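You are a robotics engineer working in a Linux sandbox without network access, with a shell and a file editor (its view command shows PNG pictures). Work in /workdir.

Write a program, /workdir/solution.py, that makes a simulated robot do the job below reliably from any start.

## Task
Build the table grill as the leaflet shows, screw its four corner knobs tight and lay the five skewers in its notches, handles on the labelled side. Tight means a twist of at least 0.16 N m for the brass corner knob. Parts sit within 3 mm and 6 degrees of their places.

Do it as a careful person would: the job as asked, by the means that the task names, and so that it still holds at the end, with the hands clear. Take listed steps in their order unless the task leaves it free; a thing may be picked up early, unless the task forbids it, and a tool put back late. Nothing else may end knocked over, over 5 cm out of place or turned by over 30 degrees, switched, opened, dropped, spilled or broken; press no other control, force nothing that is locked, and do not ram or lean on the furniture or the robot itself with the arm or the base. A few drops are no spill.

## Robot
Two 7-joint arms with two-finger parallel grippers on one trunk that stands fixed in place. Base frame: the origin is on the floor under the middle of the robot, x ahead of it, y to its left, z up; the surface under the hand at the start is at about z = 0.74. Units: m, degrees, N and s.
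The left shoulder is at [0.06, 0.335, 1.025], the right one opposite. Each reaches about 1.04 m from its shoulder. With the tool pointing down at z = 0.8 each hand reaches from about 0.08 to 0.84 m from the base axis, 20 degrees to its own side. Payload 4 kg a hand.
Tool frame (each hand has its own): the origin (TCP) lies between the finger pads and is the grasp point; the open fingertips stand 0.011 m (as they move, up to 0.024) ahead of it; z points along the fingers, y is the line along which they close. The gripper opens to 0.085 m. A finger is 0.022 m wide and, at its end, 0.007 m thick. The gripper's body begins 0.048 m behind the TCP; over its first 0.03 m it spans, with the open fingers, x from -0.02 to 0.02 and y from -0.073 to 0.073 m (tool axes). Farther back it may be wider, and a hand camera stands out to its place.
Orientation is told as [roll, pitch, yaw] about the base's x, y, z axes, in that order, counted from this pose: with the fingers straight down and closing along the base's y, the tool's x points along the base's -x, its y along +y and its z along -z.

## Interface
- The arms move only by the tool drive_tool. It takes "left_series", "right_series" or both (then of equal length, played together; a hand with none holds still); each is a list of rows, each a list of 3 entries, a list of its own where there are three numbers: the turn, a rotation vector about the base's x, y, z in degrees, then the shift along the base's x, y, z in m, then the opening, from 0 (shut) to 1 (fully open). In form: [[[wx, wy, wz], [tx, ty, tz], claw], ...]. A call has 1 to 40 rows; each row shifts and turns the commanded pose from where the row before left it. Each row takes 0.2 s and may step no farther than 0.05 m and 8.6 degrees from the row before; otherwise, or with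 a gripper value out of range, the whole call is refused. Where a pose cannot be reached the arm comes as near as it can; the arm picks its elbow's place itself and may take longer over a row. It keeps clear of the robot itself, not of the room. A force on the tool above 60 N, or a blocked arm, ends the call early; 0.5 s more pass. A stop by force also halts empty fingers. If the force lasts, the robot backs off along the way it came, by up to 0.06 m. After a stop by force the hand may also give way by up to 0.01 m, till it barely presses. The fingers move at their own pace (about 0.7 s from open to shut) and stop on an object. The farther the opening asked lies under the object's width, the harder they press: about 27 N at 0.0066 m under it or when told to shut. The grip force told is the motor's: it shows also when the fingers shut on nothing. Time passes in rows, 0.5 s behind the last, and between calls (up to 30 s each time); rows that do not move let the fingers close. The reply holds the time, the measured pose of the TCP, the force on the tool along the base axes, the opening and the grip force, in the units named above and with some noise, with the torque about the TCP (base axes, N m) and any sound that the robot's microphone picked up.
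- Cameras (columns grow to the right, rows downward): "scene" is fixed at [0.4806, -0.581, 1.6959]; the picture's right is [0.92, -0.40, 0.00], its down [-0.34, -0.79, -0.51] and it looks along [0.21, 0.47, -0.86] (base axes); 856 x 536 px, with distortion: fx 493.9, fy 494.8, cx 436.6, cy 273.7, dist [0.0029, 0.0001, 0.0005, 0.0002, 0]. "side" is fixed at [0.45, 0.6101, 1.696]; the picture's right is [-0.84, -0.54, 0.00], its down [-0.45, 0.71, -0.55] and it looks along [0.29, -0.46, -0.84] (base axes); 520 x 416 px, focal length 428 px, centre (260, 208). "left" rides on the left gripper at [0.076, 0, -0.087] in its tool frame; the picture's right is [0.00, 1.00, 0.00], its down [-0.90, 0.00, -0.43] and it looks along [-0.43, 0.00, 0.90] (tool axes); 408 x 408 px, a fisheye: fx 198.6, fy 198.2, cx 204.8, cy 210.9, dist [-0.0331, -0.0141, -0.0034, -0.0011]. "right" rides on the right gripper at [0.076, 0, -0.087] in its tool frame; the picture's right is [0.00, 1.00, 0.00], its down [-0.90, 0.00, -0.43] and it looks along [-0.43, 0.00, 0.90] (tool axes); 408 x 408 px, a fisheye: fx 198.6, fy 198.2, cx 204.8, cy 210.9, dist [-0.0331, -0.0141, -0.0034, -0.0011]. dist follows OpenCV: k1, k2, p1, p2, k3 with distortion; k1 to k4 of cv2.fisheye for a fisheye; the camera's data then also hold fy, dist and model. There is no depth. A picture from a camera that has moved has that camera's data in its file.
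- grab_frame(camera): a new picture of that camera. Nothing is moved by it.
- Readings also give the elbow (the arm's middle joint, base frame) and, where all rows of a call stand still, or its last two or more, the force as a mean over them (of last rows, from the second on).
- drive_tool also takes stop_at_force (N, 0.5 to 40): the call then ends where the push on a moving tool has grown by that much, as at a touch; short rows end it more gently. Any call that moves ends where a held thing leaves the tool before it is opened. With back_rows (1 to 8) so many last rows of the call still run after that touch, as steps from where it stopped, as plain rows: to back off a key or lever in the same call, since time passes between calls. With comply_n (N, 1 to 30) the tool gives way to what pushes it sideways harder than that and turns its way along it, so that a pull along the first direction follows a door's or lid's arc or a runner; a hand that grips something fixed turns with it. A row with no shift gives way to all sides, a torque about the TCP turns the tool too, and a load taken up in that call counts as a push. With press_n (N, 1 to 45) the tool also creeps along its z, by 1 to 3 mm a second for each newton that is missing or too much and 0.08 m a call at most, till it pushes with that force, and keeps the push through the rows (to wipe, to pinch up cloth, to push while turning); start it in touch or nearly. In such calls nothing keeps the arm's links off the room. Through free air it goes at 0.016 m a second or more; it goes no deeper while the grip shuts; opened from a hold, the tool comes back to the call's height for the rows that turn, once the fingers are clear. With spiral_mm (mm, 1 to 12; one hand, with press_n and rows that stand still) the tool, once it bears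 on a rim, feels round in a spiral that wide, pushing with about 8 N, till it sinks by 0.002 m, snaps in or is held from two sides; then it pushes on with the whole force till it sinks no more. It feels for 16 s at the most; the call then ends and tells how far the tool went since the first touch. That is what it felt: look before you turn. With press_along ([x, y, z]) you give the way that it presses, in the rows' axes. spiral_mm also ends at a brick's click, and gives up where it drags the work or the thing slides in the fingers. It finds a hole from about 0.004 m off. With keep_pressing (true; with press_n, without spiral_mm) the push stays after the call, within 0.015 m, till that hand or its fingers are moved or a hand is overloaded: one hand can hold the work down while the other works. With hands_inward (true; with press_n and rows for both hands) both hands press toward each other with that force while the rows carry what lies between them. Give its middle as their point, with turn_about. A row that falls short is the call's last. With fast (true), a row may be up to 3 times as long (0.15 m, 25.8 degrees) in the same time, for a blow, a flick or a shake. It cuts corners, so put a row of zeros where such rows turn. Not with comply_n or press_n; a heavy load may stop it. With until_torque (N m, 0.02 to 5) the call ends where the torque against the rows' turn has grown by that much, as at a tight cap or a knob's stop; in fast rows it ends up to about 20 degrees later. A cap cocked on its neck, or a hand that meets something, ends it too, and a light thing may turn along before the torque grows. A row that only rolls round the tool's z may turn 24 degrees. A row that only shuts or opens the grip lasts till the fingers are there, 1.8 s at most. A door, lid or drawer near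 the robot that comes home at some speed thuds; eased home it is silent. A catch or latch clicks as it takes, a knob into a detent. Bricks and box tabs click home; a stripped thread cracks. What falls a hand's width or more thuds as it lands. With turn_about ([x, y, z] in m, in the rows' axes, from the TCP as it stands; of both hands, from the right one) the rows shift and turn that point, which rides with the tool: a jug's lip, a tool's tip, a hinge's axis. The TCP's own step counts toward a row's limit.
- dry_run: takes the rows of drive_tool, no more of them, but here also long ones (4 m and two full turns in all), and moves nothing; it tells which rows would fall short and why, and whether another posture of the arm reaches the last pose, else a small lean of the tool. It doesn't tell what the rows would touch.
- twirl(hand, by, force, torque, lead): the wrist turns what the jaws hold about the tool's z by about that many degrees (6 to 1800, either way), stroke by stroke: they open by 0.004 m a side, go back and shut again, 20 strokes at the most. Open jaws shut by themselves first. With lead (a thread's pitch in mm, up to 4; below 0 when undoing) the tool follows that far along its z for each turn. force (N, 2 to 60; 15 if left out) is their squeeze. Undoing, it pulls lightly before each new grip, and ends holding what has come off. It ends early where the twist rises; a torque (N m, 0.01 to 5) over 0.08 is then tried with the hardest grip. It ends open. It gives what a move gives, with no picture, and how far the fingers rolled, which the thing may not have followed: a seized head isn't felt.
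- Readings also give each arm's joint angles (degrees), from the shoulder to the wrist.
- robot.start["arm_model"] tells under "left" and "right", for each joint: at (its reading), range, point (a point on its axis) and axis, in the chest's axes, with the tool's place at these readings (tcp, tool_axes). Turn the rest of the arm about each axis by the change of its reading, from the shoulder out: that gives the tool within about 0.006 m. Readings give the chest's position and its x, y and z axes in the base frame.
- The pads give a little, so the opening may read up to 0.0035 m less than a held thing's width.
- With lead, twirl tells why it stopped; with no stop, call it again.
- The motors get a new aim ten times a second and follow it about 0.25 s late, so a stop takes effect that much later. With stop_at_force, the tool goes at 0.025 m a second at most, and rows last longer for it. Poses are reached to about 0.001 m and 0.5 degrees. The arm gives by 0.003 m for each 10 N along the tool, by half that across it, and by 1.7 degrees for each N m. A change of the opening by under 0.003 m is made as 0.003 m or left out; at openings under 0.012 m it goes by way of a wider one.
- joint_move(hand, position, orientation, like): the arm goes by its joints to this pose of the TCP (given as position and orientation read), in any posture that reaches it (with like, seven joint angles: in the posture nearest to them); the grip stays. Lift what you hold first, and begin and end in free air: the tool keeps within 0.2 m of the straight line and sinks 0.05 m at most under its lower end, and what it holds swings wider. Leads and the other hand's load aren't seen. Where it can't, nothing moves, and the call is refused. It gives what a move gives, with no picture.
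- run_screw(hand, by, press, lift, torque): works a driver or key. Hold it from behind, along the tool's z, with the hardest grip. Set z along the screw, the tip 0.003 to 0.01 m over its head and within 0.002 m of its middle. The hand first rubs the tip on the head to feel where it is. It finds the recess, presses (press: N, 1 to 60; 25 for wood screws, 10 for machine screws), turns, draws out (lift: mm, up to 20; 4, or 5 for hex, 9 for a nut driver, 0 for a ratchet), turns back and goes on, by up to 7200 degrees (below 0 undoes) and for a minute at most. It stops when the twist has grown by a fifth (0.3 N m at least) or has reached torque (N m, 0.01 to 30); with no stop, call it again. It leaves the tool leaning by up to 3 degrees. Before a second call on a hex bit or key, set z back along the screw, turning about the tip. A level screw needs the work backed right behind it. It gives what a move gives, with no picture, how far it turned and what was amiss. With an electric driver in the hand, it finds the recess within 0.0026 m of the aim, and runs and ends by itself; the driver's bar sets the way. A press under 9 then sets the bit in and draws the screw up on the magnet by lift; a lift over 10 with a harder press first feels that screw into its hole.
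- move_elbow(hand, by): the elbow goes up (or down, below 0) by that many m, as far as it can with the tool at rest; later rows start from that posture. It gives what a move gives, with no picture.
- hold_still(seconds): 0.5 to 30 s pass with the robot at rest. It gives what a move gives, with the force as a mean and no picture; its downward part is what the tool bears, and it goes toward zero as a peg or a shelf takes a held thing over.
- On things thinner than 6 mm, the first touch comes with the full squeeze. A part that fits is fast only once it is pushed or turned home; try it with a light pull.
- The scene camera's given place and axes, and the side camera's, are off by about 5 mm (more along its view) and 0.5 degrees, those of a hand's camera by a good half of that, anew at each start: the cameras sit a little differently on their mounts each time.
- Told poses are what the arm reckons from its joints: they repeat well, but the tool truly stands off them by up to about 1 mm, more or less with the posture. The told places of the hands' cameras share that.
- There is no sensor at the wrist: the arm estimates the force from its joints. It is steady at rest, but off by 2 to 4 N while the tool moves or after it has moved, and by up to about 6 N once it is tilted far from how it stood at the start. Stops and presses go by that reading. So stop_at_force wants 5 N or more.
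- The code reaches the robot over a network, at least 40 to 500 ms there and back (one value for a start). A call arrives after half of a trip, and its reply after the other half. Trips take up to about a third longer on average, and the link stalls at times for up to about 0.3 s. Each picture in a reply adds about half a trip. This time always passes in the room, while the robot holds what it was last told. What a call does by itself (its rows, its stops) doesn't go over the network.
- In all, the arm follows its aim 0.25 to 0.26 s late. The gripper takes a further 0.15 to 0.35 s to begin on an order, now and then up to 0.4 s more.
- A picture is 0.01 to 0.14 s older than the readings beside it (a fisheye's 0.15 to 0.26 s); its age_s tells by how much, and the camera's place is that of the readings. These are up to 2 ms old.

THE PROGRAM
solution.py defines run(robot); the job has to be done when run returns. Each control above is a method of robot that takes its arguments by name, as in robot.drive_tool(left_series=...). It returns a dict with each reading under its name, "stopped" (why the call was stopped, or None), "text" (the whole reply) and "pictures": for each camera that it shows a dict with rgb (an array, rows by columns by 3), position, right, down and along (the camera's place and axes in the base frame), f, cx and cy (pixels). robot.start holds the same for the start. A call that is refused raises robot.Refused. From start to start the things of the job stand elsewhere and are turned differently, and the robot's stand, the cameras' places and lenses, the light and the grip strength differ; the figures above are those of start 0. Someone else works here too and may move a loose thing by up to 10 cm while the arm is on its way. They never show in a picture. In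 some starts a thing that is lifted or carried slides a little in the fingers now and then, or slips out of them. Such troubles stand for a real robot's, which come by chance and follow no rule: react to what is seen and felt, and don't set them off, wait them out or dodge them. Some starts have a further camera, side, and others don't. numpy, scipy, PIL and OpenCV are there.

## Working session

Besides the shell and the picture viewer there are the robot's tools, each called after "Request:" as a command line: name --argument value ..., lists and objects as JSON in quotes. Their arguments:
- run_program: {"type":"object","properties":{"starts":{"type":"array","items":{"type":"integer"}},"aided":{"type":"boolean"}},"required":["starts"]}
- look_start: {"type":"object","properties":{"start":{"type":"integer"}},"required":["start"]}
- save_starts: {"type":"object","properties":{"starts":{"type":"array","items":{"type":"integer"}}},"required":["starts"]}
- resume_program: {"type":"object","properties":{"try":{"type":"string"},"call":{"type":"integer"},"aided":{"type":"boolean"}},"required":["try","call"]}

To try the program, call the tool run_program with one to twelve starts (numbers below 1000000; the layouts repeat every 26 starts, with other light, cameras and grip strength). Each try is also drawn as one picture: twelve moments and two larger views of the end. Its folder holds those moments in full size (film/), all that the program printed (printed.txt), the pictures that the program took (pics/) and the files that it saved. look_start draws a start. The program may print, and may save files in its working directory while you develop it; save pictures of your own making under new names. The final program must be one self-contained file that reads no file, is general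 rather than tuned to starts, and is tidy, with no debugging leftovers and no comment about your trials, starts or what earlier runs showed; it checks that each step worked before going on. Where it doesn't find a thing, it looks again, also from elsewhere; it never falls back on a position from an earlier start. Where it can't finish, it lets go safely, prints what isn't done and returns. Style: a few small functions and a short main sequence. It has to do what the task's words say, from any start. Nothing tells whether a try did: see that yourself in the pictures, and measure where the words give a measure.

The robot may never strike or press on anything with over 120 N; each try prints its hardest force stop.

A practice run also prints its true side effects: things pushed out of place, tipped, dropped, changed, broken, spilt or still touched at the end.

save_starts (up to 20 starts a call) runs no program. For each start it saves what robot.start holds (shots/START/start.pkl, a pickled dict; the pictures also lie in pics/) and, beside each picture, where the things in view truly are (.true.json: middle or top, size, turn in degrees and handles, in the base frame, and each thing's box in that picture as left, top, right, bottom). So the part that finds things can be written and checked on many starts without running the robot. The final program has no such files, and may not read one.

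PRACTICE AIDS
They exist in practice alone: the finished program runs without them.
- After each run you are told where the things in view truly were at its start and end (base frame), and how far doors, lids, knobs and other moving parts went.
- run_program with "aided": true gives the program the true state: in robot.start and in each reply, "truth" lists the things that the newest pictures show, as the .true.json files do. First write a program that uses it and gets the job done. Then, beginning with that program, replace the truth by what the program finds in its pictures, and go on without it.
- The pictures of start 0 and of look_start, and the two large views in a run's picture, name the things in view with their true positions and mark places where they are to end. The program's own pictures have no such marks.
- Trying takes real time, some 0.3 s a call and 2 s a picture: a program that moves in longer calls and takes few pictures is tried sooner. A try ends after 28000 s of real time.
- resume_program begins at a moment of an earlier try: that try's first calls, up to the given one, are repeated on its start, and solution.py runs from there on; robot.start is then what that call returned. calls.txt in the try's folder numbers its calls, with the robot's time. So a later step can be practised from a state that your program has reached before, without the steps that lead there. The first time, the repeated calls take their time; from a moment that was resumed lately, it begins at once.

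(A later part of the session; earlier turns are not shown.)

```bash
cd /workdir && cat src/g_skills.py
```

```text
# ---------------------------------------------------------------- handling the parts

def lift_clear(shop, arm):
    """Lifts the load straight up, until it is free of everything if the arm can."""
    poses = arm.pose + np.arange(0.03, 0.12, 0.01)[:, None] * Z
    gaps = solids_of(shop.besides(arm.load)).clearance(poses, arm.balls[-len(arm.load.kind.hull):])
    arm.move(poses[((gaps > 0.002) & np.isfinite(arm.strain(poses))).argmax()], step=0.005)


def pick(shop, plan, views):
    arm, thing, grasp = plan.arm, plan.thing, plan.grasp
    shop.park(shop.other(arm))
    thing.pose, arm.opening = plan.start, grasp.opening
    shop.go(arm, (thing.pose @ grasp.pick).back(0.055))
    shop.refine(thing, views + [shop.look(arm)], 0.2)
    tool = thing.pose @ grasp.pick
    if np.abs((plan.start @ grasp.pick).twist_to(tool)).max() > 16:
        raise Trouble(f"the {thing.kind.name} lies otherwise than it seemed")
    arm.settle(tool.back(0.035))
    arm.move(tool, step=0.005, stop_at_force=6)
    short = tool.twist_to(arm.pose)
    if norm(short[:3]) > 4:
        raise Trouble(f"the fingers met something on the way to the {thing.kind.name}")
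    arm.open_to(0)
    note(1, 'gap', arm.gap, 'short', short)  #dev
    if not max(0.4 * grasp.width, grasp.width - 0.005) < arm.gap < max(grasp.width + 0.004, grasp.opening - 0.016):
        raise Gone(thing)
    arm.load, arm.hold = thing, grasp.hold.nudged(short * IN_PADS)
    arm.grasp, arm.plan = grasp._replace(hold=arm.hold), plan


def let_go(arm):
    arm.load.pose = arm.pose @ arm.hold.inv()
    arm.load = None
    arm.open_to(arm.grasp.width + RELEASE)
    arm.move(arm.pose.back(0.04), step=0.015)


def lower(arm, pose, force=6):
    """Lowers the load to a pose or until it bears on something; tells how far above the pose it is then."""
    tool = pose @ arm.hold
    arm.move(tool + -0.0015 * Z, step=0.005, stop_at_force=force)
    return arm.pose.p[2] - tool.p[2]


def put_down(shop, arm, pose):
    shop.go(arm, pose @ arm.hold + 0.025 * Z)
    lower(arm, pose)
    let_go(arm)


def shake_down(arm, start, end, size):
    """Lowers the load a little while it sways and twists by up to so many millimetres, to find a narrow gap."""
    reach = norm(arm.load.kind.corners[:, :2]).max() / MM
    t = np.linspace(0, 1, 25)
    sway = size * np.minimum(1, 6 * (1 - t))[:, None] * np.c_[0.7 * sin(720 * t), sin(1440 * t), 0 * t, 0 * t, 0 * t, 0 * t]
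    sway[:, 5] = np.degrees(size * sin(1080 * t) / reach) * 0.7
    path = Pose(start.p + t[:, None] * (end.p - start.p), start.R).nudged(sway) @ arm.hold
    arm.drive(arm.rows(Pose.join([arm.pose, path]), 1))


class Fitting:
    """Brings a held part into its seat, guided by the cameras."""

    def __init__(self, shop, arm, seat):
        self.shop, self.arm, self.kind, self.cameras = shop, arm, arm.load.kind, [arm]
        self.seat = self.kind.like(seat, shop.pan.pose.inv() @ arm.plan.end)

    def above(self, height, aside=0 * X):
        return self.shop.pan.pose @ (self.seat + height * Z + aside)

    def arrive(self, aside=0 * X):
        shop, arm = self.shop, self.arm
        pose = self.above(self.kind.hover, aside)
        shop.go(arm, pose @ arm.hold)
        if self.kind.watch is not None:
            watcher, arm.load.pose = shop.other(arm), pose
            watcher.opening = 0
            points = np.vstack([self.above(h * self.kind.hover) @ self.kind.landmarks for h in (1, 0.7)])
            shop.go_to_see(watcher, points, 4 * (1 - np.abs(SIGHTS @ arm.pose.R @ self.kind.watch)), arm.load)
            self.cameras.append(watcher)

    def observe(self, scale):
        self.arm.load.pose = self.arm.pose @ self.arm.hold.inv()
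        views = [self.shop.look(camera) for camera in self.cameras]
        self.shop.register(views)
        self.shop.see_load(self.arm, views, scale)
        return self.arm.load.pose

    def line_up(self, height, within, aside=0 * X, scale=0.4):
        self.arm.settle(self.above(height, aside) @ self.arm.hold)
        for _ in range(3):
            pose = self.observe(scale)
            target = self.above(height, aside)
            off = norm(pose @ self.kind.corners - target @ self.kind.corners).max()
            note(1, 'line up', height, target.twist_to(pose))  #dev
            self.arm.settle(target @ self.arm.hold)
            if off < within:
                return

    def grate(self):
        inward = -0.012 * np.sign(self.seat.p[1]) * Y
        self.arrive(inward)
        for size in (0, 1.0, 1.8):
            self.line_up(self.kind.hover, 0.002, inward, 1)
            self.arm.settle(self.above(0.009) @ self.arm.hold)
            if size:
                shake_down(self.arm, self.above(0.007), self.above(0.003), size)
            if lower(self.arm, self.above(0)) < 0.002:
                return True
        return False

    def wall(self):
        self.arrive()
        self.line_up(self.kind.hover, 0.003, scale=1)
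        for size in (0.4, 0.9, 1.5):
            self.line_up(0.075, 0.0016)
            shake_down(self.arm, self.above(0.0715), self.above(0.066), size)
            pose = self.observe(0.4)
            feet = (self.above(0).inv() @ pose @ (self.kind.corners[:8] * (1, 1, 0)))[:, 2]
            note(1, 'feet', feet[[0, -1]] * 1000, self.above(0.066).twist_to(pose), self.arm.read('force'))  #dev
            if feet.max() < 0.0685:
                self.arm.move(self.above(0.06) @ self.arm.hold, step=0.002)
                return lower(self.arm, self.above(0), 8) < 0.003
        return False

    def knob(self):
        self.arrive()
        for _ in range(2):
            self.line_up(self.kind.hover, 0.002, scale=1)
            height = lower(self.arm, self.above(0))
            note(1, 'knob height', height)  #dev
            if height > 0.0025:
                self.arm.drive(self.arm.rows(self.arm.pose[None], 2), press_n=10, spiral_mm=4, press_along=[0, 0, -1])
                height = self.arm.pose.p[2] - (self.above(0) @ self.arm.hold).p[2]
                note(1, 'knob height', height)  #dev
            if -0.005 < height < 0.0025:
                return True
            self.arm.move(self.arm.pose + (self.kind.hover - height) * Z, step=0.005)
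        return False

    def skewer(self):
        self.arrive()
        self.line_up(self.kind.hover, 0.002, scale=1)
        lower(self.arm, self.above(0.002))
        return True


FITTINGS = {GRATE: Fitting.grate, LONG_WALL: Fitting.wall, END_WALL: Fitting.wall, KNOB: Fitting.knob, SKEWER: Fitting.skewer}


def seated(shop, thing, seat):
    """Tells whether a thing, as last seen, is in a seat, and notes it. A knob may have sunk down its thread."""
    twists = (shop.pan.pose @ seat).twist_to(thing.pose @ thing.kind.same)
    if thing.kind is KNOB:
        twists[:, 2] -= twists[:, 2].clip(-THREAD / MM, 0)
        twists *= (0.5, 0.5, 0.5, 0, 0, 0) if shop.turned[seat] else 1
    misfit = np.abs(twists / thing.kind.tolerance).max(1).min()
    if misfit < 10: note(0, 'misfit', thing.kind.name, '%.2f' % misfit)  #dev
    thing.seat = seat if misfit < 1 else None
    if misfit < 1:
        thing.pose = shop.pan.pose @ seat
    return misfit < 1


def fit(shop, arm, seat):
    """Puts the part in the hand into its seat, lets go and looks whether it is in."""
    thing = arm.load
    if not FITTINGS[thing.kind](Fitting(shop, arm, seat)):
        raise Trouble(f"the {thing.kind.name} did not go in")
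    let_go(arm)
    views = [shop.look(shop.other(arm))] if thing.kind.watch is not None else []
    views += shop.inspect(arm, thing)
    shop.register(views)
    shop.refine(thing, views, 0.3)
    seated(shop, thing, seat)


def carry(shop, things, seat, aside=False):
    """Moves one of these things into a seat, or else aside; one that turns out to be in the seat is left there."""
    plan = plan_move(shop, things, shop.pan.pose @ seat, aside)
    thing, plan.arm.opening = plan.thing, 0
    thing.tries += 1
    views = shop.inspect(plan.arm, thing)
    if norm(thing.pose.p - shop.pan.pose @ seat.p) < 0.02:
        shop.register(views)
    shop.refine(thing, views)
    if not seated(shop, thing, seat):
        plan = plan_move(shop, [thing], shop.pan.pose @ seat, aside)
        pick(shop, plan, views)
        lift_clear(shop, plan.arm)
        if plan.final:
            return fit(shop, plan.arm, seat)
        put_down(shop, plan.arm, plan.end)
        thing.tries -= 2 - aside


def set_aside(shop, thing):
    carry(shop, [thing], min(thing.kind.seats, key=lambda seat: norm(shop.pan.pose @ seat.p - thing.pose.p)), True)


def slide_pan(shop, goal):
    """Slides the pan over the table with a hand on each of its near posts."""
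    grips = {arm: hand_down((-0.0618, 0.127 * arm.side, 0.108), -90 * arm.side) for arm in shop.arms}
    shop.park(shop.arms[1])
    for arm, grip in grips.items():
        arm.opening = 0.04
        shop.go(arm, shop.pan.pose @ grip + 0.06 * Z)
    shop.register([shop.look(arm) for arm in shop.arms])
    for arm, grip in grips.items():
        if arm.move(shop.pan.pose @ grip, step=0.005, stop_at_force=8):
            raise Trouble("the fingers met something on the way to a post")
    for arm in shop.arms:
        arm.open_to(0)
    way = shop.pan.pose.nudged(np.linspace(0, 1, 30)[:, None] * shop.pan.pose.twist_to(goal))
    arm.call("drive_tool", **{f"{arm.name}_series": arm.rows(way @ grip, 1) for arm, grip in grips.items()})
    left, right = (arm.pose @ grip.inv() for arm, grip in grips.items())
    shop.place_pan(levelled(left.nudged(left.twist_to(right) / 2)))
    for arm in shop.arms:
        arm.open_to(0.04)
        arm.move(arm.pose.back(0.06), step=0.015, rest=1)
    shop.register([shop.look(arm) for arm in shop.arms])


def swing(knob, tool, start, end, step):
    """Tool poses on an arc about a knob's axis."""
    return spun(Z, np.linspace(start, end, int(abs(end - start) / step) + 2), knob.pose.p) @ tool


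def plan_strokes(shop, knob):
    """The arm, the tool's pose on a knob, and how far it can swing to each side of that pose."""
    solids, options = solids_of(shop.besides(knob)), []
    tools = Pose.join([(knob.pose @ KNOB.same)[:, None] @ KNOB.holds[KNOB.firm]])
    for arm, half in itertools.product(shop.arms, (60, 45, 30)):
        cost = arm.strain(swing(knob, Pose(), -half, half, 25)[:, None] @ tools).max(0) + angle(tools.z, -Z) / 8 + 60 / half
        cost += min(knob.tries, 3) * shop.random.random(len(cost))
        options += [(cost[i], arm, tools[i], half) for i in np.argsort(cost)[:10] if np.isfinite(cost[i])]
    for _, arm, tool, half in sorted(options, key=lambda option: option[0]):
        if solids.clearance(swing(knob, tool + -THREAD * Z, -half, half, 15), hand_balls(KNOB_PLAY)).min() > 0:
            return arm, tool, half
    raise Trouble("no way to turn the knob")


def stroke(arm, knob, tool, half, gently):
    """Swings back with open fingers and turns the knob on; tells by how much, and whether its twist stopped that."""
    arm.drive(arm.rows(Pose.join([arm.pose, swing(knob, tool, rotvec(arm.pose.R @ tool.R.T)[2], half, 20)]), 1), fast=True)
    arm.open_to(0)
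    if not 0.02 < arm.gap < 0.028:
        raise Gone(knob)
    rows = arm.rows(Pose.join([arm.pose, swing(knob, tool, half, -half, 8 if gently else 20)[1:]]))
    stopped = arm.drive(rows, until_torque=TIGHT) if gently else arm.drive(rows, fast=True)
    note(1, 'stroke', stopped, '%.4f' % arm.gap, np.round(arm.read('ft_torque'), 2).tolist(), arm.read('force'), knob_truth(arm, knob) if gently else '')  #dev
    turned = half - rotvec(arm.pose.R @ tool.R.T)[2]
    arm.open_to(KNOB_PLAY)
    return turned, stopped


def try_twist(arm, knob, tool):
    """Tells whether the knob bears the twist that counts as tight."""
    arm.move(*swing(knob, tool, rotvec(arm.pose.R @ tool.R.T)[2], 0, 8), rest=1)
    reply = arm.call("twirl", hand=arm.name, by=40, force=15, torque=TIGHT, lead=PITCH / MM)
    note(1, 'twirl', arm.state['stopped'], arm.state.get('fingers rolled'), knob_truth(arm, knob))  #dev
    arm.open_to(KNOB_PLAY)
    arm.settle(tool)
    return "rose" in str(reply["stopped"])


def take_off(shop, knob):
    """Lifts a knob off its stud, unless it has taken the thread."""
    plan = plan_move(shop, [knob], knob.pose)
    pick(shop, plan, [])
    if plan.arm.move(plan.arm.pose + 0.02 * Z, step=0.005, stop_at_force=8):
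        return let_go(plan.arm)
    shop.turned[knob.seat], knob.seat = 0, None


def tighten(shop, seat):
    """Screws down a knob that sits on its stud."""
    knob, full = shop.occupant(seat), 360 * THREAD / PITCH
    arm, top, half = plan_strokes(shop, knob)
    note(0, 'tighten', arm.name, half, '%.0f' % angle(top.z, -Z))  #dev
    knob.tries += 1
    shop.park(shop.other(arm))
    arm.opening = KNOB_PLAY
    shop.go(arm, top + 0.035 * Z)
    arm.settle(top + 0.03 * Z)
    if arm.move(top + 0.001 * Z, step=0.005, stop_at_force=6) and arm.pose.p[2] > top.p[2] + 0.004:
        raise Gone(knob)
    limit = max(shop.turned[seat], full) + full / 2
    while seat not in shop.tight and shop.turned[seat] < limit:
        tool = top + -THREAD * min(shop.turned[seat] / full, 1) * Z
        turned, stopped = stroke(arm, knob, tool, half, shop.turned[seat] > full - 400)
        shop.turned[seat] += max(turned, 20)
        if (stopped or shop.turned[seat] > limit) and try_twist(arm, knob, tool):
            shop.tight.add(seat)
    note(0, 'turned %.0f' % shop.turned[seat])  #dev
    arm.move(arm.pose + 0.04 * Z, step=0.015)
    if seat not in shop.tight:
        take_off(shop, knob)
        raise Trouble("the knob did not get tight")


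def install(shop, kind, seat):
    """Makes the next move toward having a part in this seat."""
    shop.started = True
    for arm in shop.arms:
        if arm.load is not None:
            return fit(shop, arm, seat) if arm.plan.final else put_back(shop, arm)
    loose = shop.loose(kind)
    in_seat = [thing for thing in loose if norm(thing.middle - shop.pan.pose @ seat @ kind.spot) < kind.hover + 0.01]
    if not loose:
        return shop.search_around(shop.pan.pose.p)
    if not in_seat:
        shop.pan_goal = plan_slide(shop, kind, seat)
        slide = norm(shop.pan.pose.twist_to(shop.pan_goal) * (1, 1, 1, 2, 2, 2)) > 9
        for thing in itertools.chain(shut_in(shop, kind), blockers(shop, shop.pan_goal) if slide else ()):
            return set_aside(shop, thing)
        if slide:
            return slide_pan(shop, shop.pan_goal)
    carry(shop, in_seat or loose, seat)


def last_look(shop):
    """Makes sure that the knobs are down and that the skewers still lie in their notches."""
    shop.checked = True
    for arm in shop.arms:
        things = [thing for thing in shop.things if thing.kind in (KNOB, SKEWER) and thing.seat.p[1] * arm.side >= 0]
        shop.park(shop.other(arm))
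        arm.opening = 0
        views = shop.views_of(arm, np.vstack([thing.pose @ thing.kind.landmarks[::4] for thing in things]), 3)
        shop.register(views)
        for thing in things:
            seat = thing.seat
            thing.pose += -THREAD * Z * (thing.kind is KNOB)
            shop.refine(thing, views, 0.3)
            if thing.pose.p[2] > (shop.pan.pose @ seat).p[2] - THREAD / 2:
                shop.tight.discard(seat)
            seated(shop, thing, seat)


def put_back(shop, arm):
    """Puts the load down on the table, if it can be put there as it is held."""
    thing = arm.load
    held = np.array([grasp is arm.plan.grasp for grasp in thing.kind.grasps])
    options = [efforts(arm, thing.kind, rest, solids_of(shop.besides(thing)), False, held) for rest in free_rests(shop, thing, 40)]
    cost, poses = min(options, key=lambda option: option[0].min())
    if np.isfinite(cost.min()):
        put_down(shop, arm, poses[held.argmax()])


def recover(shop):
    """After a trouble: gets the hands clear and empty, and looks for what has gone astray."""
    for arm in shop.arms:
        if arm.load is not None:
            lift_clear(shop, arm)
            put_back(shop, arm)
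        elif shop.obstacles(arm).gaps(arm.pose, arm.balls).min(initial=1) < 0.02 or arm.gap > 0.001 and arm.opening == 0:
            arm.open_to(min(max(arm.opening, arm.gap + RELEASE * (arm.gap > 0.001)), OPEN))
            arm.move(arm.pose.back(0.04), step=0.015)
    while shop.lost:
        shop.search_around(shop.lost.pop())


def undone(shop):
    """The steps that are left, by name and in their order."""
    steps = {} if shop.oriented else {"finding the parts": shop.get_bearings}
    for kind in PARTS:
        for number, seat in enumerate(kind.seats, 1):
            if shop.occupant(seat) is None:
                steps[f"fitting {kind.name} {number}"] = functools.partial(install, shop, kind, seat)
            if kind is KNOB and seat not in shop.tight:
                steps[f"tightening knob {number}"] = functools.partial(tighten, shop, seat)
    if not shop.checked:
        steps["the last look"] = functools.partial(last_look, shop)
    return steps


def withdraw(shop):
    """Puts back what is still held and takes the hands away."""
    for arm in shop.arms:
        with contextlib.suppress(Trouble):
            if arm.load is not None:
                put_down(shop, arm, arm.plan.start)
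            shop.park(arm)


def run(robot):
    shop, tries, troubled = Shop(robot), collections.Counter(), False
    start_notes(shop)  #dev
    while steps := undone(shop):
        name = next(iter(steps))
        tries[name] += 1
        if tries[name] > 24:
            break
        try:
            recover(shop) if troubled else steps[name]()
            troubled = False
        except Trouble as trouble:
            print(f"While {name}: {trouble}.")
            troubled = True
            if isinstance(trouble, Gone):
                shop.forget(trouble.args[0])
    withdraw(shop)
    print(f"Not done: {', '.join(steps)}." if steps else "The grill is built, its knobs are tight and the skewers lie in it.")
```

```bash
cd /workdir && cat src/c_vision.py; cat dev/notes.py; cat build.sh; cat tmp/ed.py
```

```text
# ---------------------------------------------------------------- seeing

class View:
    """A picture of a hand's fisheye, with the layers of evidence that models are fitted to."""

    def __init__(self, picture, arm, others):
        self.rgb, self.arm = picture["rgb"], arm
        axes = np.transpose([picture["right"], picture["down"], picture["along"]])
        self.told = Pose(picture["position"], turn(rotvec(axes)))
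        self.focal, self.centre = vec(picture["f"], picture["fy"]), vec(picture["cx"], picture["cy"])
        self.lens = [*picture["dist"][::-1], 1]
        self.size, self.correction, self.cache = len(self.rgb), Pose(), None
        self.open = np.zeros(self.rgb.shape[:2], np.uint8)
        cv2.circle(self.open, self.centre.astype(int).tolist(), int(0.975 * picture["f"]), 1, -1)
        own = finger_balls(arm.gap)
        self.blank(self.open, self.told @ MOUNT.inv() @ own[:, :3], own[:, 3] * 1.3 + 0.001)
        self.blank(self.open, others[:, :3], others[:, 3] * 1.2)

    @property
    def camera(self):
        return self.correction @ (self.told + self.arm.bias) @ self.arm.eye

    def pixels(self, q):
        """Where points that are given in the camera's frame show."""
        r = np.sqrt(q[..., 0] ** 2 + q[..., 1] ** 2) + 1e-9
        theta = np.minimum(np.arctan2(r, q[..., 2]), 1.5)
        return q[..., :2] * (theta * np.polyval(self.lens, theta * theta) / r)[..., None] * self.focal + self.centre

    def project(self, points):
        return self.pixels(self.camera.inv() @ points)

    def index(self, pixels):
        whole = np.clip(pixels + 0.5, 0, self.size - 1).astype(int)
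        return whole[..., 1] * self.size + whole[..., 0]

    def sees(self, points):
        return self.open.take(self.index(self.project(points))) > 0

    def blank(self, layer, centres, radii):
        q = self.camera.inv() @ centres
        for pixel, radius, depth in zip(self.pixels(q), self.focal[0] * radii / norm(q), unit(q)[:, 2]):
            if depth > 0.1:
                cv2.circle(layer, pixel.round().astype(int).tolist(), int(radius + 1), 0, -1)

    @property
    def layers(self):
        """For each colour how well the pixels have it, then how dark they are and which way their edges run."""
        if self.cache is None:
            rgb = cv2.GaussianBlur(self.rgb / self.arm.white, None, 0.6).astype(np.float32)
            scale = rgb.max(2) + 0.05
            features = np.dstack([(rgb[..., 0] - rgb[..., 1]) / scale, (rgb[..., 1] - rgb[..., 2]) / scale, rgb.mean(2)])
            odds = np.array([(1 + (((features - mean) / spread) ** 2).sum(2) / 8) ** -5 for mean, spread in COLOURS.values()])
            slopes = cv2.Sobel(np.log(rgb + 0.1), -1, 1, 0) + 1j * cv2.Sobel(np.log(rgb + 0.1), -1, 0, 1)
            edge = (slopes ** 2).mean(2) / ((np.abs(slopes) ** 2).mean(2) + 0.08)
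            odds /= odds.sum(0)
            stack = [*(1.7 * odds - 0.7), 1.7 * (odds[LAYER["wood"]] + odds[LAYER["handle"]]) - 0.7]
            stack += [0.7 - 1.7 * odds[LAYER["red"]], np.clip(2 - 4 * features[..., 2], -1, 1)]
            stack += [cv2.GaussianBlur(-part, None, 1.0) for part in (edge.real, edge.imag)] + [self.open]
            self.cache = (np.array(stack) * self.open * 127).astype(np.int8)
        return self.cache

    def unexplained(self, colour, things):
        """The layers, blank where these things may show that colour."""
        free = self.open.copy()
        for thing in things:
            if colour in (thing.kind.colour, *thing.kind.mimics):
                self.blank(free, thing.pose @ thing.kind.cover[:, :3], thing.kind.cover[:, 3])
        return self.layers * free.view(np.int8)

    def patches(self, patches, poses, layers):
        """For each pose and patch: how large it shows, how well it has its colour, and whether it is in the picture."""
        poses = self.camera.inv() @ poses
        q = poses @ (patches[:, :3] * MM)
        at = self.index(self.pixels(q))
        facing = np.maximum(-dot(unit(q), patches[:, 3:6] @ np.swapaxes(poses.R, -1, -2)), 0)
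        facing *= dot(q, q).reshape(-1, len(patches)).mean(0) / dot(q, q)
        return facing / 127, layers.take(at + patches[:, 6].astype(int) * self.size ** 2), layers[LAYER["open"]].take(at)

    def agreement(self, kind, poses, layers, screens=None):
        """For each pose, how many square millimetres of the picture speak for it, and the most that could."""
        def in_sight(points):
            return 1 if screens is None else ~screens.hide(poses @ points, self.camera.p)

        facing, coloured, shown = self.patches(kind.patches, poses, layers)
        facing *= in_sight(kind.patches[:, :3] * MM)
        score, full, seen = dot(facing, coloured), dot(facing, shown), self.camera.inv() @ poses
        if kind.line_width:
            pixels = self.pixels(seen @ kind.line_points)
            way = unit(self.pixels(seen @ (kind.line_points + 1e-4 * kind.line_steps)) - pixels)
            at, length = self.index(pixels), kind.line_width * norm(kind.line_steps) * in_sight(kind.line_points + MM * Z)
            runs = (layers[LAYER["along"]].take(at) * (way[..., 0] ** 2 - way[..., 1] ** 2)
                    + layers[LAYER["askew"]].take(at) * 2 * way[..., 0] * way[..., 1])
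            score, full = score + runs @ length / 127, full + 0.6 * layers[LAYER["open"]].take(at) @ length / 127
        return score, full


class Edges:
    """A model's edge points in one view: how a twist moves them across themselves, and the picture's slope there."""
    steps = np.arange(-10, 10.01, 0.25)

    def __init__(self, view, kind, pose, solids):
        points, a, b = np.moveaxis(kind.edges, 1, 0)
        eye = pose.inv() @ view.camera.p
        faces_a, faces_b = dot(eye - points, a) > 0, dot(eye - points, b) > 0
        keep = view.sees(pose @ points) & ((faces_a != faces_b) | (faces_a & (dot(a, b) < 0.7) & (not kind.outline_only)))
        keep[keep] = ~kind.edge_solids.hide(points[keep], eye)
        keep[keep] = ~solids.hide(pose @ points[keep], view.camera.p)
        points, way = points[keep], unit(np.cross(a, b)[keep])
        pixels = view.project(pose @ points)
        along = unit(view.project(pose @ (points + 1e-4 * way)) - pixels)
        across = along[:, ::-1] * (1, -1)
        lines = pixels[:, None] + self.steps[:, None] * across[:, None]
        image = (view.rgb / view.arm.white) @ kind.channel
        profile = sum(map_coordinates(image, (lines + k * along[:, None]).T[::-1], order=1).T for k in (-1, 0, 1)) / 3
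        self.slope = np.pad(np.abs(profile[:, 6:] - profile[:, :-6]), ((0, 0), (3, 3)))
        per_mm = np.stack([dot(view.project(pose @ (points + 1e-5 * e)) - pixels, across) * 100 for e in np.eye(3)], 1)
        self.moves = np.hstack([per_mm, np.cross(points, per_mm) * np.radians(1) / MM])
        self.sway = -twists_about(pose.inv() @ view.camera).T

    def fit(self, twists):
        """How much slope lies under the edges after each of these twists."""
        every = np.arange(0, len(self.slope), 1 + len(self.slope) // 300)
        at = np.clip((twists @ self.moves[every].T - self.steps[0]) * 4 + 0.5, 0, len(self.steps) - 1).astype(int)
        return np.sqrt(np.minimum(self.slope[every], 0.3))[np.arange(len(every)), at].sum(-1)

    def match(self, twist):
        """For each point, the way to the edge that is nearest after a twist, and how much that edge counts."""
        before, peak, after = self.slope[:, :-2], self.slope[:, 1:-1], self.slope[:, 2:]
        miss = self.steps[1:-1] - (self.moves @ twist)[:, None]
        merit = (peak > after) * (peak >= before) * np.sqrt(peak) * np.exp(-miss ** 2 / 2)
        best = np.arange(len(merit)), merit.argmax(1)
        offset = self.steps[best[1] + 1] + (0.125 * (before - after) / (before + after - 2 * peak - 1e-9))[best].clip(-0.2, 0.2)
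        return offset, np.minimum(peak[best] / 0.12, 1) ** 2 * np.maximum(1 - (miss[best] / 1.6) ** 2, 0) ** 2

    def pull(self, twist, wobble):
        """Normal equations for the twist onto the nearest edges, weakened by what the arm's reckoning may be off by."""
        offset, weight = self.match(twist)
        H, b, A = self.moves.T * weight @ self.moves, self.moves.T @ (weight * offset), self.sway * wobble
        soften = np.linalg.inv(np.eye(6) + H @ A @ A.T)
        return soften @ H, soften @ b


WOBBLE = vec(0.4, 0.4, 0.4, 0.08, 0.08, 0.08)


def consensus(edges, scatter):
    """The twist that puts most edge points on edges, by a search that narrows down on its best trials."""
    random = np.random.default_rng(0)
    best, whiten = np.zeros((1, 6)), np.linalg.inv(scatter)
    for _ in range(8):
        trials = np.vstack([best, best[random.integers(len(best), size=400)] + random.normal(size=(400, len(scatter))) @ scatter])
        merit = sum(e.fit(trials) for e in edges) * (1 - 0.002 * norm(trials @ whiten) ** 2)
        best = trials[np.argsort(-merit)[:12]]
        scatter = (best - best.mean(0)) * 0.2
    return best[0]


def fit_edges(kind, pose, views, solids, spread, wobble=WOBBLE, about=Pose()):
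    """The pose near the given one at which the edges match."""
    start, scatter = pose, (spread[:, None] + 0.01) * twists_about(about)
    stiffness = np.linalg.inv(scatter.T @ scatter)
    for scale in (1, 0.3):
        edges = [Edges(view, kind, pose, solids) for view in views]
        twist = consensus(edges, scatter * scale)
        for _ in range(4):
            H, b = map(sum, zip(*[e.pull(twist, wobble) for e in edges]))
            twist = np.linalg.solve(H + stiffness, b + stiffness @ pose.twist_to(start))
        pose = pose.nudged(twist)
    return pose


def edge_share(kind, pose, views, solids):
    """How many of a model's edge points lie on edges in the pictures; it tends to a middling share where few show."""
    weights = np.concatenate([Edges(view, kind, pose, solids).match(np.zeros(6))[1] for view in views])
    return (weights.sum() + 4) / (len(weights) + 10)


def calibrate(arm, pose, views, solids):
    """Finds how an arm's camera sits on its mount, and gives the pan's pose as that arm reckons it."""
    stiffness = np.diag(vec(9, 9, 0.5, 0.05, 0.05, 3, 3, 3, 3, 0.3, 0.3, 0.3) ** -2)
    for scale in (4, 1.5, 0.5):
        prior = stiffness @ np.concatenate([pose.twist_to(levelled(pose)), arm.eye.twist_to(Pose())])
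        edges = [Edges(view, PAN, pose, solids) for view in views]
        links = [np.hstack([np.eye(6), e.sway]) for e in edges]
        twists = [consensus([e], scale * np.diag((1, 1, 1, 0.1, 0.1, 0.25))) for e in edges]
        for _ in range(4):
            pulls = [e.pull(twist, WOBBLE) for e, twist in zip(edges, twists)]
            H, b = sum(A.T @ p[0] @ A for A, p in zip(links, pulls)), sum(A.T @ p[1] for A, p in zip(links, pulls))
            change = np.linalg.solve(H + stiffness, b + prior)
            twists = [A @ change for A in links]
        pose, arm.eye = pose.nudged(change[:6]), arm.eye.nudged(change[6:])
    return pose


def levelled(pose):
    return Pose((*pose.p[:2], TABLE), turn(Z, np.degrees(np.arctan2(pose.x[1], pose.x[0]))))


def table_colour(views):
    points = grid(np.arange(0.55, 1, 0.02), np.arange(-0.5, 0.5, 0.02), [TABLE])
    rgb = np.vstack([v.rgb.reshape(-1, 3)[v.index(v.project(points[v.sees(points)]))] for v in views]) + 1.0
    tint = np.log(rgb / rgb.mean(1, keepdims=True))
    return np.median(rgb[norm(tint - np.median(tint, axis=0)) < 0.06], axis=0)


LIKELY, SURE = 0.5, 0.85     # merits


class Evidence:
    """Some views in which one kind of thing is looked for, leaving out what other things account for."""

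    def __init__(self, kind, views, others):
        self.kind, self.views, self.solids = kind, views, solids_of(others)
        self.layers = {view: view.unexplained(kind.colour, others) for view in views}
        self.rivals = solids_of([thing for thing in others if thing.kind is kind])

    def focus(self, point, count=5):
        """Keeps to the nearest of the views that show a point."""
        points = point + np.vstack([np.eye(2, 3), -np.eye(2, 3)]) * self.kind.spot_size * MM / 2
        hidden = {v: (~v.sees(points) | self.solids.hide(points, v.camera.p)).mean() for v in self.layers}
        ranked = sorted(hidden, key=lambda v: norm(v.camera.p - point) + hidden[v] / 2)
        self.views = ([v for v in ranked if hidden[v] < 0.7] or ranked)[:count]
        return self

    def tally(self, poses, screens=None):
        return map(sum, zip(*[view.agreement(self.kind, poses, self.layers[view], screens) for view in self.views]))

    def scores(self, poses):
        score, full = self.tally(poses)
        height = (poses @ self.kind.corners)[..., 2].min(-1) - TABLE
        unlikely = 30 * np.maximum(-height, 0) + 8 * np.clip(height, 0, 0.003) + np.clip(height, 0, 0.08)
        return score - self.kind.loose * unlikely * full

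    def share(self, pose, unseen=0.0):
        """How much of what could speak for a pose does so; it tends to a given value where little is to be seen."""
        (score, full), vague = self.tally(pose, self.solids), 0.1 * len(self.views) * self.kind.mean_size
        return (score + unseen * vague) / (full + vague)

    def merit(self, pose, unseen=0.0):
        """How well edges and colours bear out a pose: about 1 for a thing that is there, under a half for none."""
        if self.kind is PAN:
            return 2 * self.share(pose)
        return edge_share(self.kind, pose, self.views, self.solids) + 0.5 * self.share(pose, unseen)

    def credit(self, pose):
        """The merit of a pose, less what speaks against it: floating in the air, or having the place of another."""
        if self.rivals.distances(pose @ self.kind.spot).min() < 0:
            return 0.0
        gap = 0 if self.kind is PAN else self.solids.gaps(pose, self.kind.hull).min(initial=1)
        return self.focus(pose @ self.kind.spot).merit(pose) - 30 * max(gap - 0.006, 0)

    def best_twin(self, pose):
        """Of the poses that have one outline, the one that bears the marks in their places and rests on something."""
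        kind, merits = self.kind, []
        if len(kind.twins) == 1:
            return pose
        for twin in pose @ kind.twins:
            points, solids = twin @ (kind.marks[:, :3] * MM), Solids.join([self.solids, kind.edge_solids.at(twin)])
            merit = 0
            for view in self.views:
                facing, coloured, _ = view.patches(kind.marks, twin, view.layers)
                merit += (facing * coloured) @ ~solids.hide(points, view.camera.p) / norm(kind.marks[:, 3:6]).sum()
            gap = self.solids.distances(points).min()
            hovers = np.clip(gap, 0.003, 0.013) * (kind is END_WALL and abs(twin.z[2]) < 0.95)
            merits.append(merit + 100 * min(gap + 0.004, 0) - 40 * hovers + 0.1 * twin.z[2])
        return pose @ kind.twins[np.argmax(merits)]

    def refit(self, expected, spread, about, wobble=WOBBLE, others=()):
        """The best of the fits that begin at an expected pose, at where the colours lead from it, and at others."""
        starts = [(expected, 0), (self.climb(expected[None], spread, about=about), 0.04), *others]
        fits = [fit_edges(self.kind, start, self.views, self.solids, spread + 0.3 * (spread > 0), wobble, about) for start, _ in starts]
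        merits = [self.merit(fit) - handicap for fit, (_, handicap) in zip(fits, starts)]
        if others: note(2, 'merits', self.kind.name, np.argmax(merits), ' '.join('%.2f' % m for m in (merits if len(merits) < 12 else merits[:4] + [max(merits[4:28]), max(merits[28:])])))  #dev
        return fits[np.argmax(merits)]

    def sharpened(self, pose, scale=0.5):
        """A roughly known pose made precise, and turned the right way round."""
        kind = self.kind
        return self.best_twin(self.refit(pose, scale * kind.spread, Pose(kind.spot), others=kind.lookalikes(pose)))

    def trial(self, starts, spread=None, rounds=16):
        """A pose that the colours lead to from some starts, set right by the edges."""
        kind, pose = self.kind, self.climb(starts, spread, rounds)
        return pose if kind is PAN else fit_edges(kind, pose, self.views, self.solids, kind.spread / 2, about=Pose(kind.spot))

    def blobs(self, places, count):
        """The free points of a level grid, at the kind's heights, where most views show its colour."""
        kind, step = self.kind, norm(places[0, 1] - places[0, 0])
        points = np.array([places + Z * height * MM for height in kind.heights])
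        votes = voters = 0
        for view, layers in self.layers.items():
            at, weight = view.index(view.project(points)), (0.35 / norm(points - view.camera.p)) ** 3
            votes, voters = votes + weight * layers[LAYER[kind.colour]].take(at), voters + weight * layers[LAYER["open"]].take(at)
        share = np.array([cv2.GaussianBlur(level, None, kind.spot_size * MM / step / 3) for level in votes / (voters + 127)])
        found = []
        while len(found) < count and share.max() > -0.3:
            point = points.reshape(-1, 3)[share.argmax()]
            share[norm((points - point)[..., :2]) < 0.012 + kind.spot_size * MM / 2] = -1
            if self.solids.distances(point).min(initial=0) > -0.01:
                found.append(point)
        return found

    def climb(self, starts, spread=None, rounds=16, about=None):
        """A random search from the best of some starts, by twists along the axes of a frame on the thing."""
        random, about = np.random.default_rng(0), Pose(self.kind.spot) if about is None else about
        poses, scores = starts, self.scores(starts)
        for i in range(rounds):
            best = poses[np.argsort(-scores)[:max(1, 8 - i)]] @ about
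            twists = random.normal(size=(len(best), 160 // len(best), 6)) * 0.85 ** i
            twists *= (random.random(twists.shape) < 0.6) * (np.arange(twists.shape[1]) > 0)[:, None]
            trials = best[:, None].nudged(twists * (self.kind.spread if spread is None else spread)) @ about.inv()
            scores = self.scores(trials)
            poses, scores = trials[np.arange(len(best)), scores.argmax(1)], scores.max(1)
        return poses[0]

    def search(self, blob):
        """The best pose of the kind around a blob."""
        kind = self.kind
        self.focus(blob)
        turns = Pose.join([spun(Z, kind.yaws) @ tilt for tilt in kind.tilts])
        shifts = [0 * X] if kind.spot_size < 30 else grid((-0.02, 0, 0.02), (-0.02, 0, 0.02), [0])
        return self.trial(Pose.join([turns @ Pose(-kind.spot) + blob + shift for shift in shifts]))


class Thing:
    def __init__(self, kind, pose):
        self.kind, self.pose = kind, pose
        self.seat = None     # the place in the grill that it has taken
        self.tries = 0       # how often it has been gone for

    @property
    def middle(self):
        return self.pose @ self.kind.spot

    @property
    def solids(self):
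        return self.kind.solids.at(self.pose)


def solids_of(things):
    return Solids.join([Solids(Pose([-Z]), np.zeros((1, 3)))] + [thing.solids for thing in things])


def level_grid(frame, xs, ys, step=0.005):
    xs, ys = np.arange(*xs, step), np.arange(*ys, step)
    return (frame @ grid(xs, ys, [0])).reshape(len(xs), len(ys), 3)


def discover(kind, views, known, places, count, guesses=()):
    """Up to so many new things of a kind, the clearest first; guesses are poses that are tried before all others."""
    evidence, found, tried = Evidence(kind, views, known), [], []
    trials = [evidence.focus(pose @ kind.spot).trial(pose[None], 0.2 * kind.spread, 8) for pose in guesses]
    while len(found) < count:
        credits = [evidence.credit(pose) for pose in trials]
        if max(credits, default=0) < SURE:
            blobs = [b for b in evidence.blobs(places, count - len(found) + 2) if all(norm(b - old) > 0.01 for old in tried)]
            tried, trials = tried + blobs, trials + [evidence.search(blob) for blob in blobs]
            credits = [evidence.credit(pose) for pose in trials]
        note(2, kind.name, ' '.join('%.2f' % c for c in np.sort(credits)[::-1][:7]))  #dev
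        if max(credits, default=0) < LIKELY:
            break
        best = trials.pop(np.argmax(credits))
        found.append(Thing(kind, best if kind is PAN else evidence.focus(best @ kind.spot).sharpened(best)))
        evidence = Evidence(kind, views, known + found)
    return found


import pickle, time
np.set_printoptions(precision=1, suppress=True, linewidth=200)
DEV = dict(n=0, shop=None, log=None)
def start_notes(shop):
    DEV['shop'] = shop; DEV['log'] = open('log.txt', 'w')
def note(level, *a):
    if DEV['shop'] is None: return
    line = '%4.0f c%3.0f p%d ' % (DEV['shop'].arms[0].state['time'], time.process_time(), DEV['n']) + '  ' * level + ' '.join(map(str, a))
    print(line, file=DEV['log'], flush=True)
_print = print
def print(*a, **k):
    if 'file' not in k: note(0, '!!', *a)
    _print(*a, **k)
def keep_picture(shop, arm, picture):
    DEV['n'] += 1
    st = {k: v for k, v in arm.state.items() if k not in ('pictures', 'arm_model')}
    pic = dict(picture); pic['rgb'] = cv2.imencode('.png', picture['rgb'])[1]
    d = dict(arm=arm.name, pic=pic, state=st, others=shop.other(arm).body,
             arms={a.name: (a.eye.p, a.eye.R, a.bias, a.white) for a in shop.arms},
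             things=[(t.kind.name, np.array(t.pose.p), np.array(t.pose.R), t.seat is not None, t is arm.load) for t in shop.things])
    pickle.dump(d, open('p%03d.pkl' % DEV['n'], 'wb'))
    DEV.setdefault('truth', []).insert(0, st.get('truth') or [])
TRUE = {'pan': ('pan', (0, 0, 0.061), 90), 'grate': ('grate', (0, 0, 0.014), 90), 'long wall': ('notched', (0, 0, 0.035), 0),
        'end wall': ('end wall', (0, -0.014, 0.035), 0), 'knob': ('knob', (0, 0, 0.01175), None), 'skewer': ('skewer', (0, 0, 0), 90)}
def judge(shop, thing, tag, level=1):
    key, centre, dyaw = TRUE[thing.kind.name]; c = thing.pose @ vec(*centre); text = ''
    lists = DEV.get('truth', [])[:40 if tag == 'found' else 2]
    near = [t for l in lists for t in l if key in t['name']]
    if near:
        t = min(near, key=lambda t: round(norm(t['centre'] - c), 2 + (tag == 'found')) if tag == 'found' else norm(t['centre'] - c) > 0.02)
        if norm(t['centre'] - c) > 0.02: t = min(near, key=lambda t: norm(t['centre'] - c))
        yaw = np.degrees(np.arctan2(thing.pose.x[1], thing.pose.x[0]))
        text = 'err %s yaw %.1f tilt %.1f/%.1f' % ((c - t['centre']) * 1000, 0 if dyaw is None else (yaw - t['yaw'] - dyaw + 90) % 180 - 90, angle(thing.pose.z, Z), t['tilt'])
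    note(level, tag, thing.kind.name, (c * 1000).round(), text)
KEYS = {0: [0.4419, 0.1268, 1.0612], 1: [0.4462, 0.1102, 1.0862], 2: [0.5416, 0.0495, 1.0967], 3: [0.5029, 0.2048, 1.0571], 4: [0.495, 0.2255, 1.0127], 5: [0.4924, 0.2299, 1.0405], 6: [0.5216, 0.1518, 1.0177], 7: [0.5286, 0.1261, 1.0177], 8: [0.4113, 0.2056, 1.0898], 9: [0.4223, 0.181, 1.1117], 10: [0.4531, 0.0794, 1.0262], 11: [0.4995, 0.2139, 1.0402], 12: [0.5112, 0.1847, 1.033], 13: [0.4725, 0.2691, 1.0501], 14: [0.4883, 0.2399, 1.0089], 15: [0.4676, 0.2768, 1.0192], 16: [0.4636, 0.2835, 1.1047], 17: [0.4733, 0.2674, 1.0507], 18: [0.4199, 0.1867, 1.0712], 19: [0.4407, 0.1301, 1.0624], 20: [0.4416, 0.1284, 1.0755], 21: [0.4907, 0.2334, 1.0686], 22: [0.4777, 0.26, 1.056], 23: [0.4461, 0.1105, 1.1121], 24: [0.3246, 0.5567, 1.0609], 25: [0.4935, 0.2263, 1.0649]}

def knob_truth(arm, knob):
    r = arm.robot.grab_frame(camera=arm.name)
    return [(round(t['centre'][2], 4), t['yaw'], t['tilt']) for t in r.get('truth', []) if 'knob' in t['name'] and norm(t['centre'] - knob.middle) < 0.04]
#!/bin/bash
# ./build.sh dev [experiment.py]  |  ./build.sh final
cd /workdir
if [ "$1" = final ]; then cat src/[a-z]_*.py | grep -v '#dev$' > solution.py
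else cat src/[a-z]_*.py dev/notes.py $2 > solution.py; fi
python3 -c "import ast;ast.parse(open('solution.py').read())"; python3 -m pyflakes solution.py 2>/dev/null | head
def sub(f,a,b,c=1):
    s=open(f).read(); assert s.count(a)>=1,(f,a); open(f,'w').write(s.replace(a,b,c))
def between(f,a,b,new):
    s=open(f).read(); i=s.index(a); j=s.index(b,i+1) if b else len(s); open(f,'w').write(s[:i]+new+s[j:])
A,B,C,D,E,F,G=['/workdir/src/'+n for n in ('a_geometry.py','b_parts.py','c_vision.py','d_arms.py','e_shop.py','f_plan.py','g_skills.py')]
```

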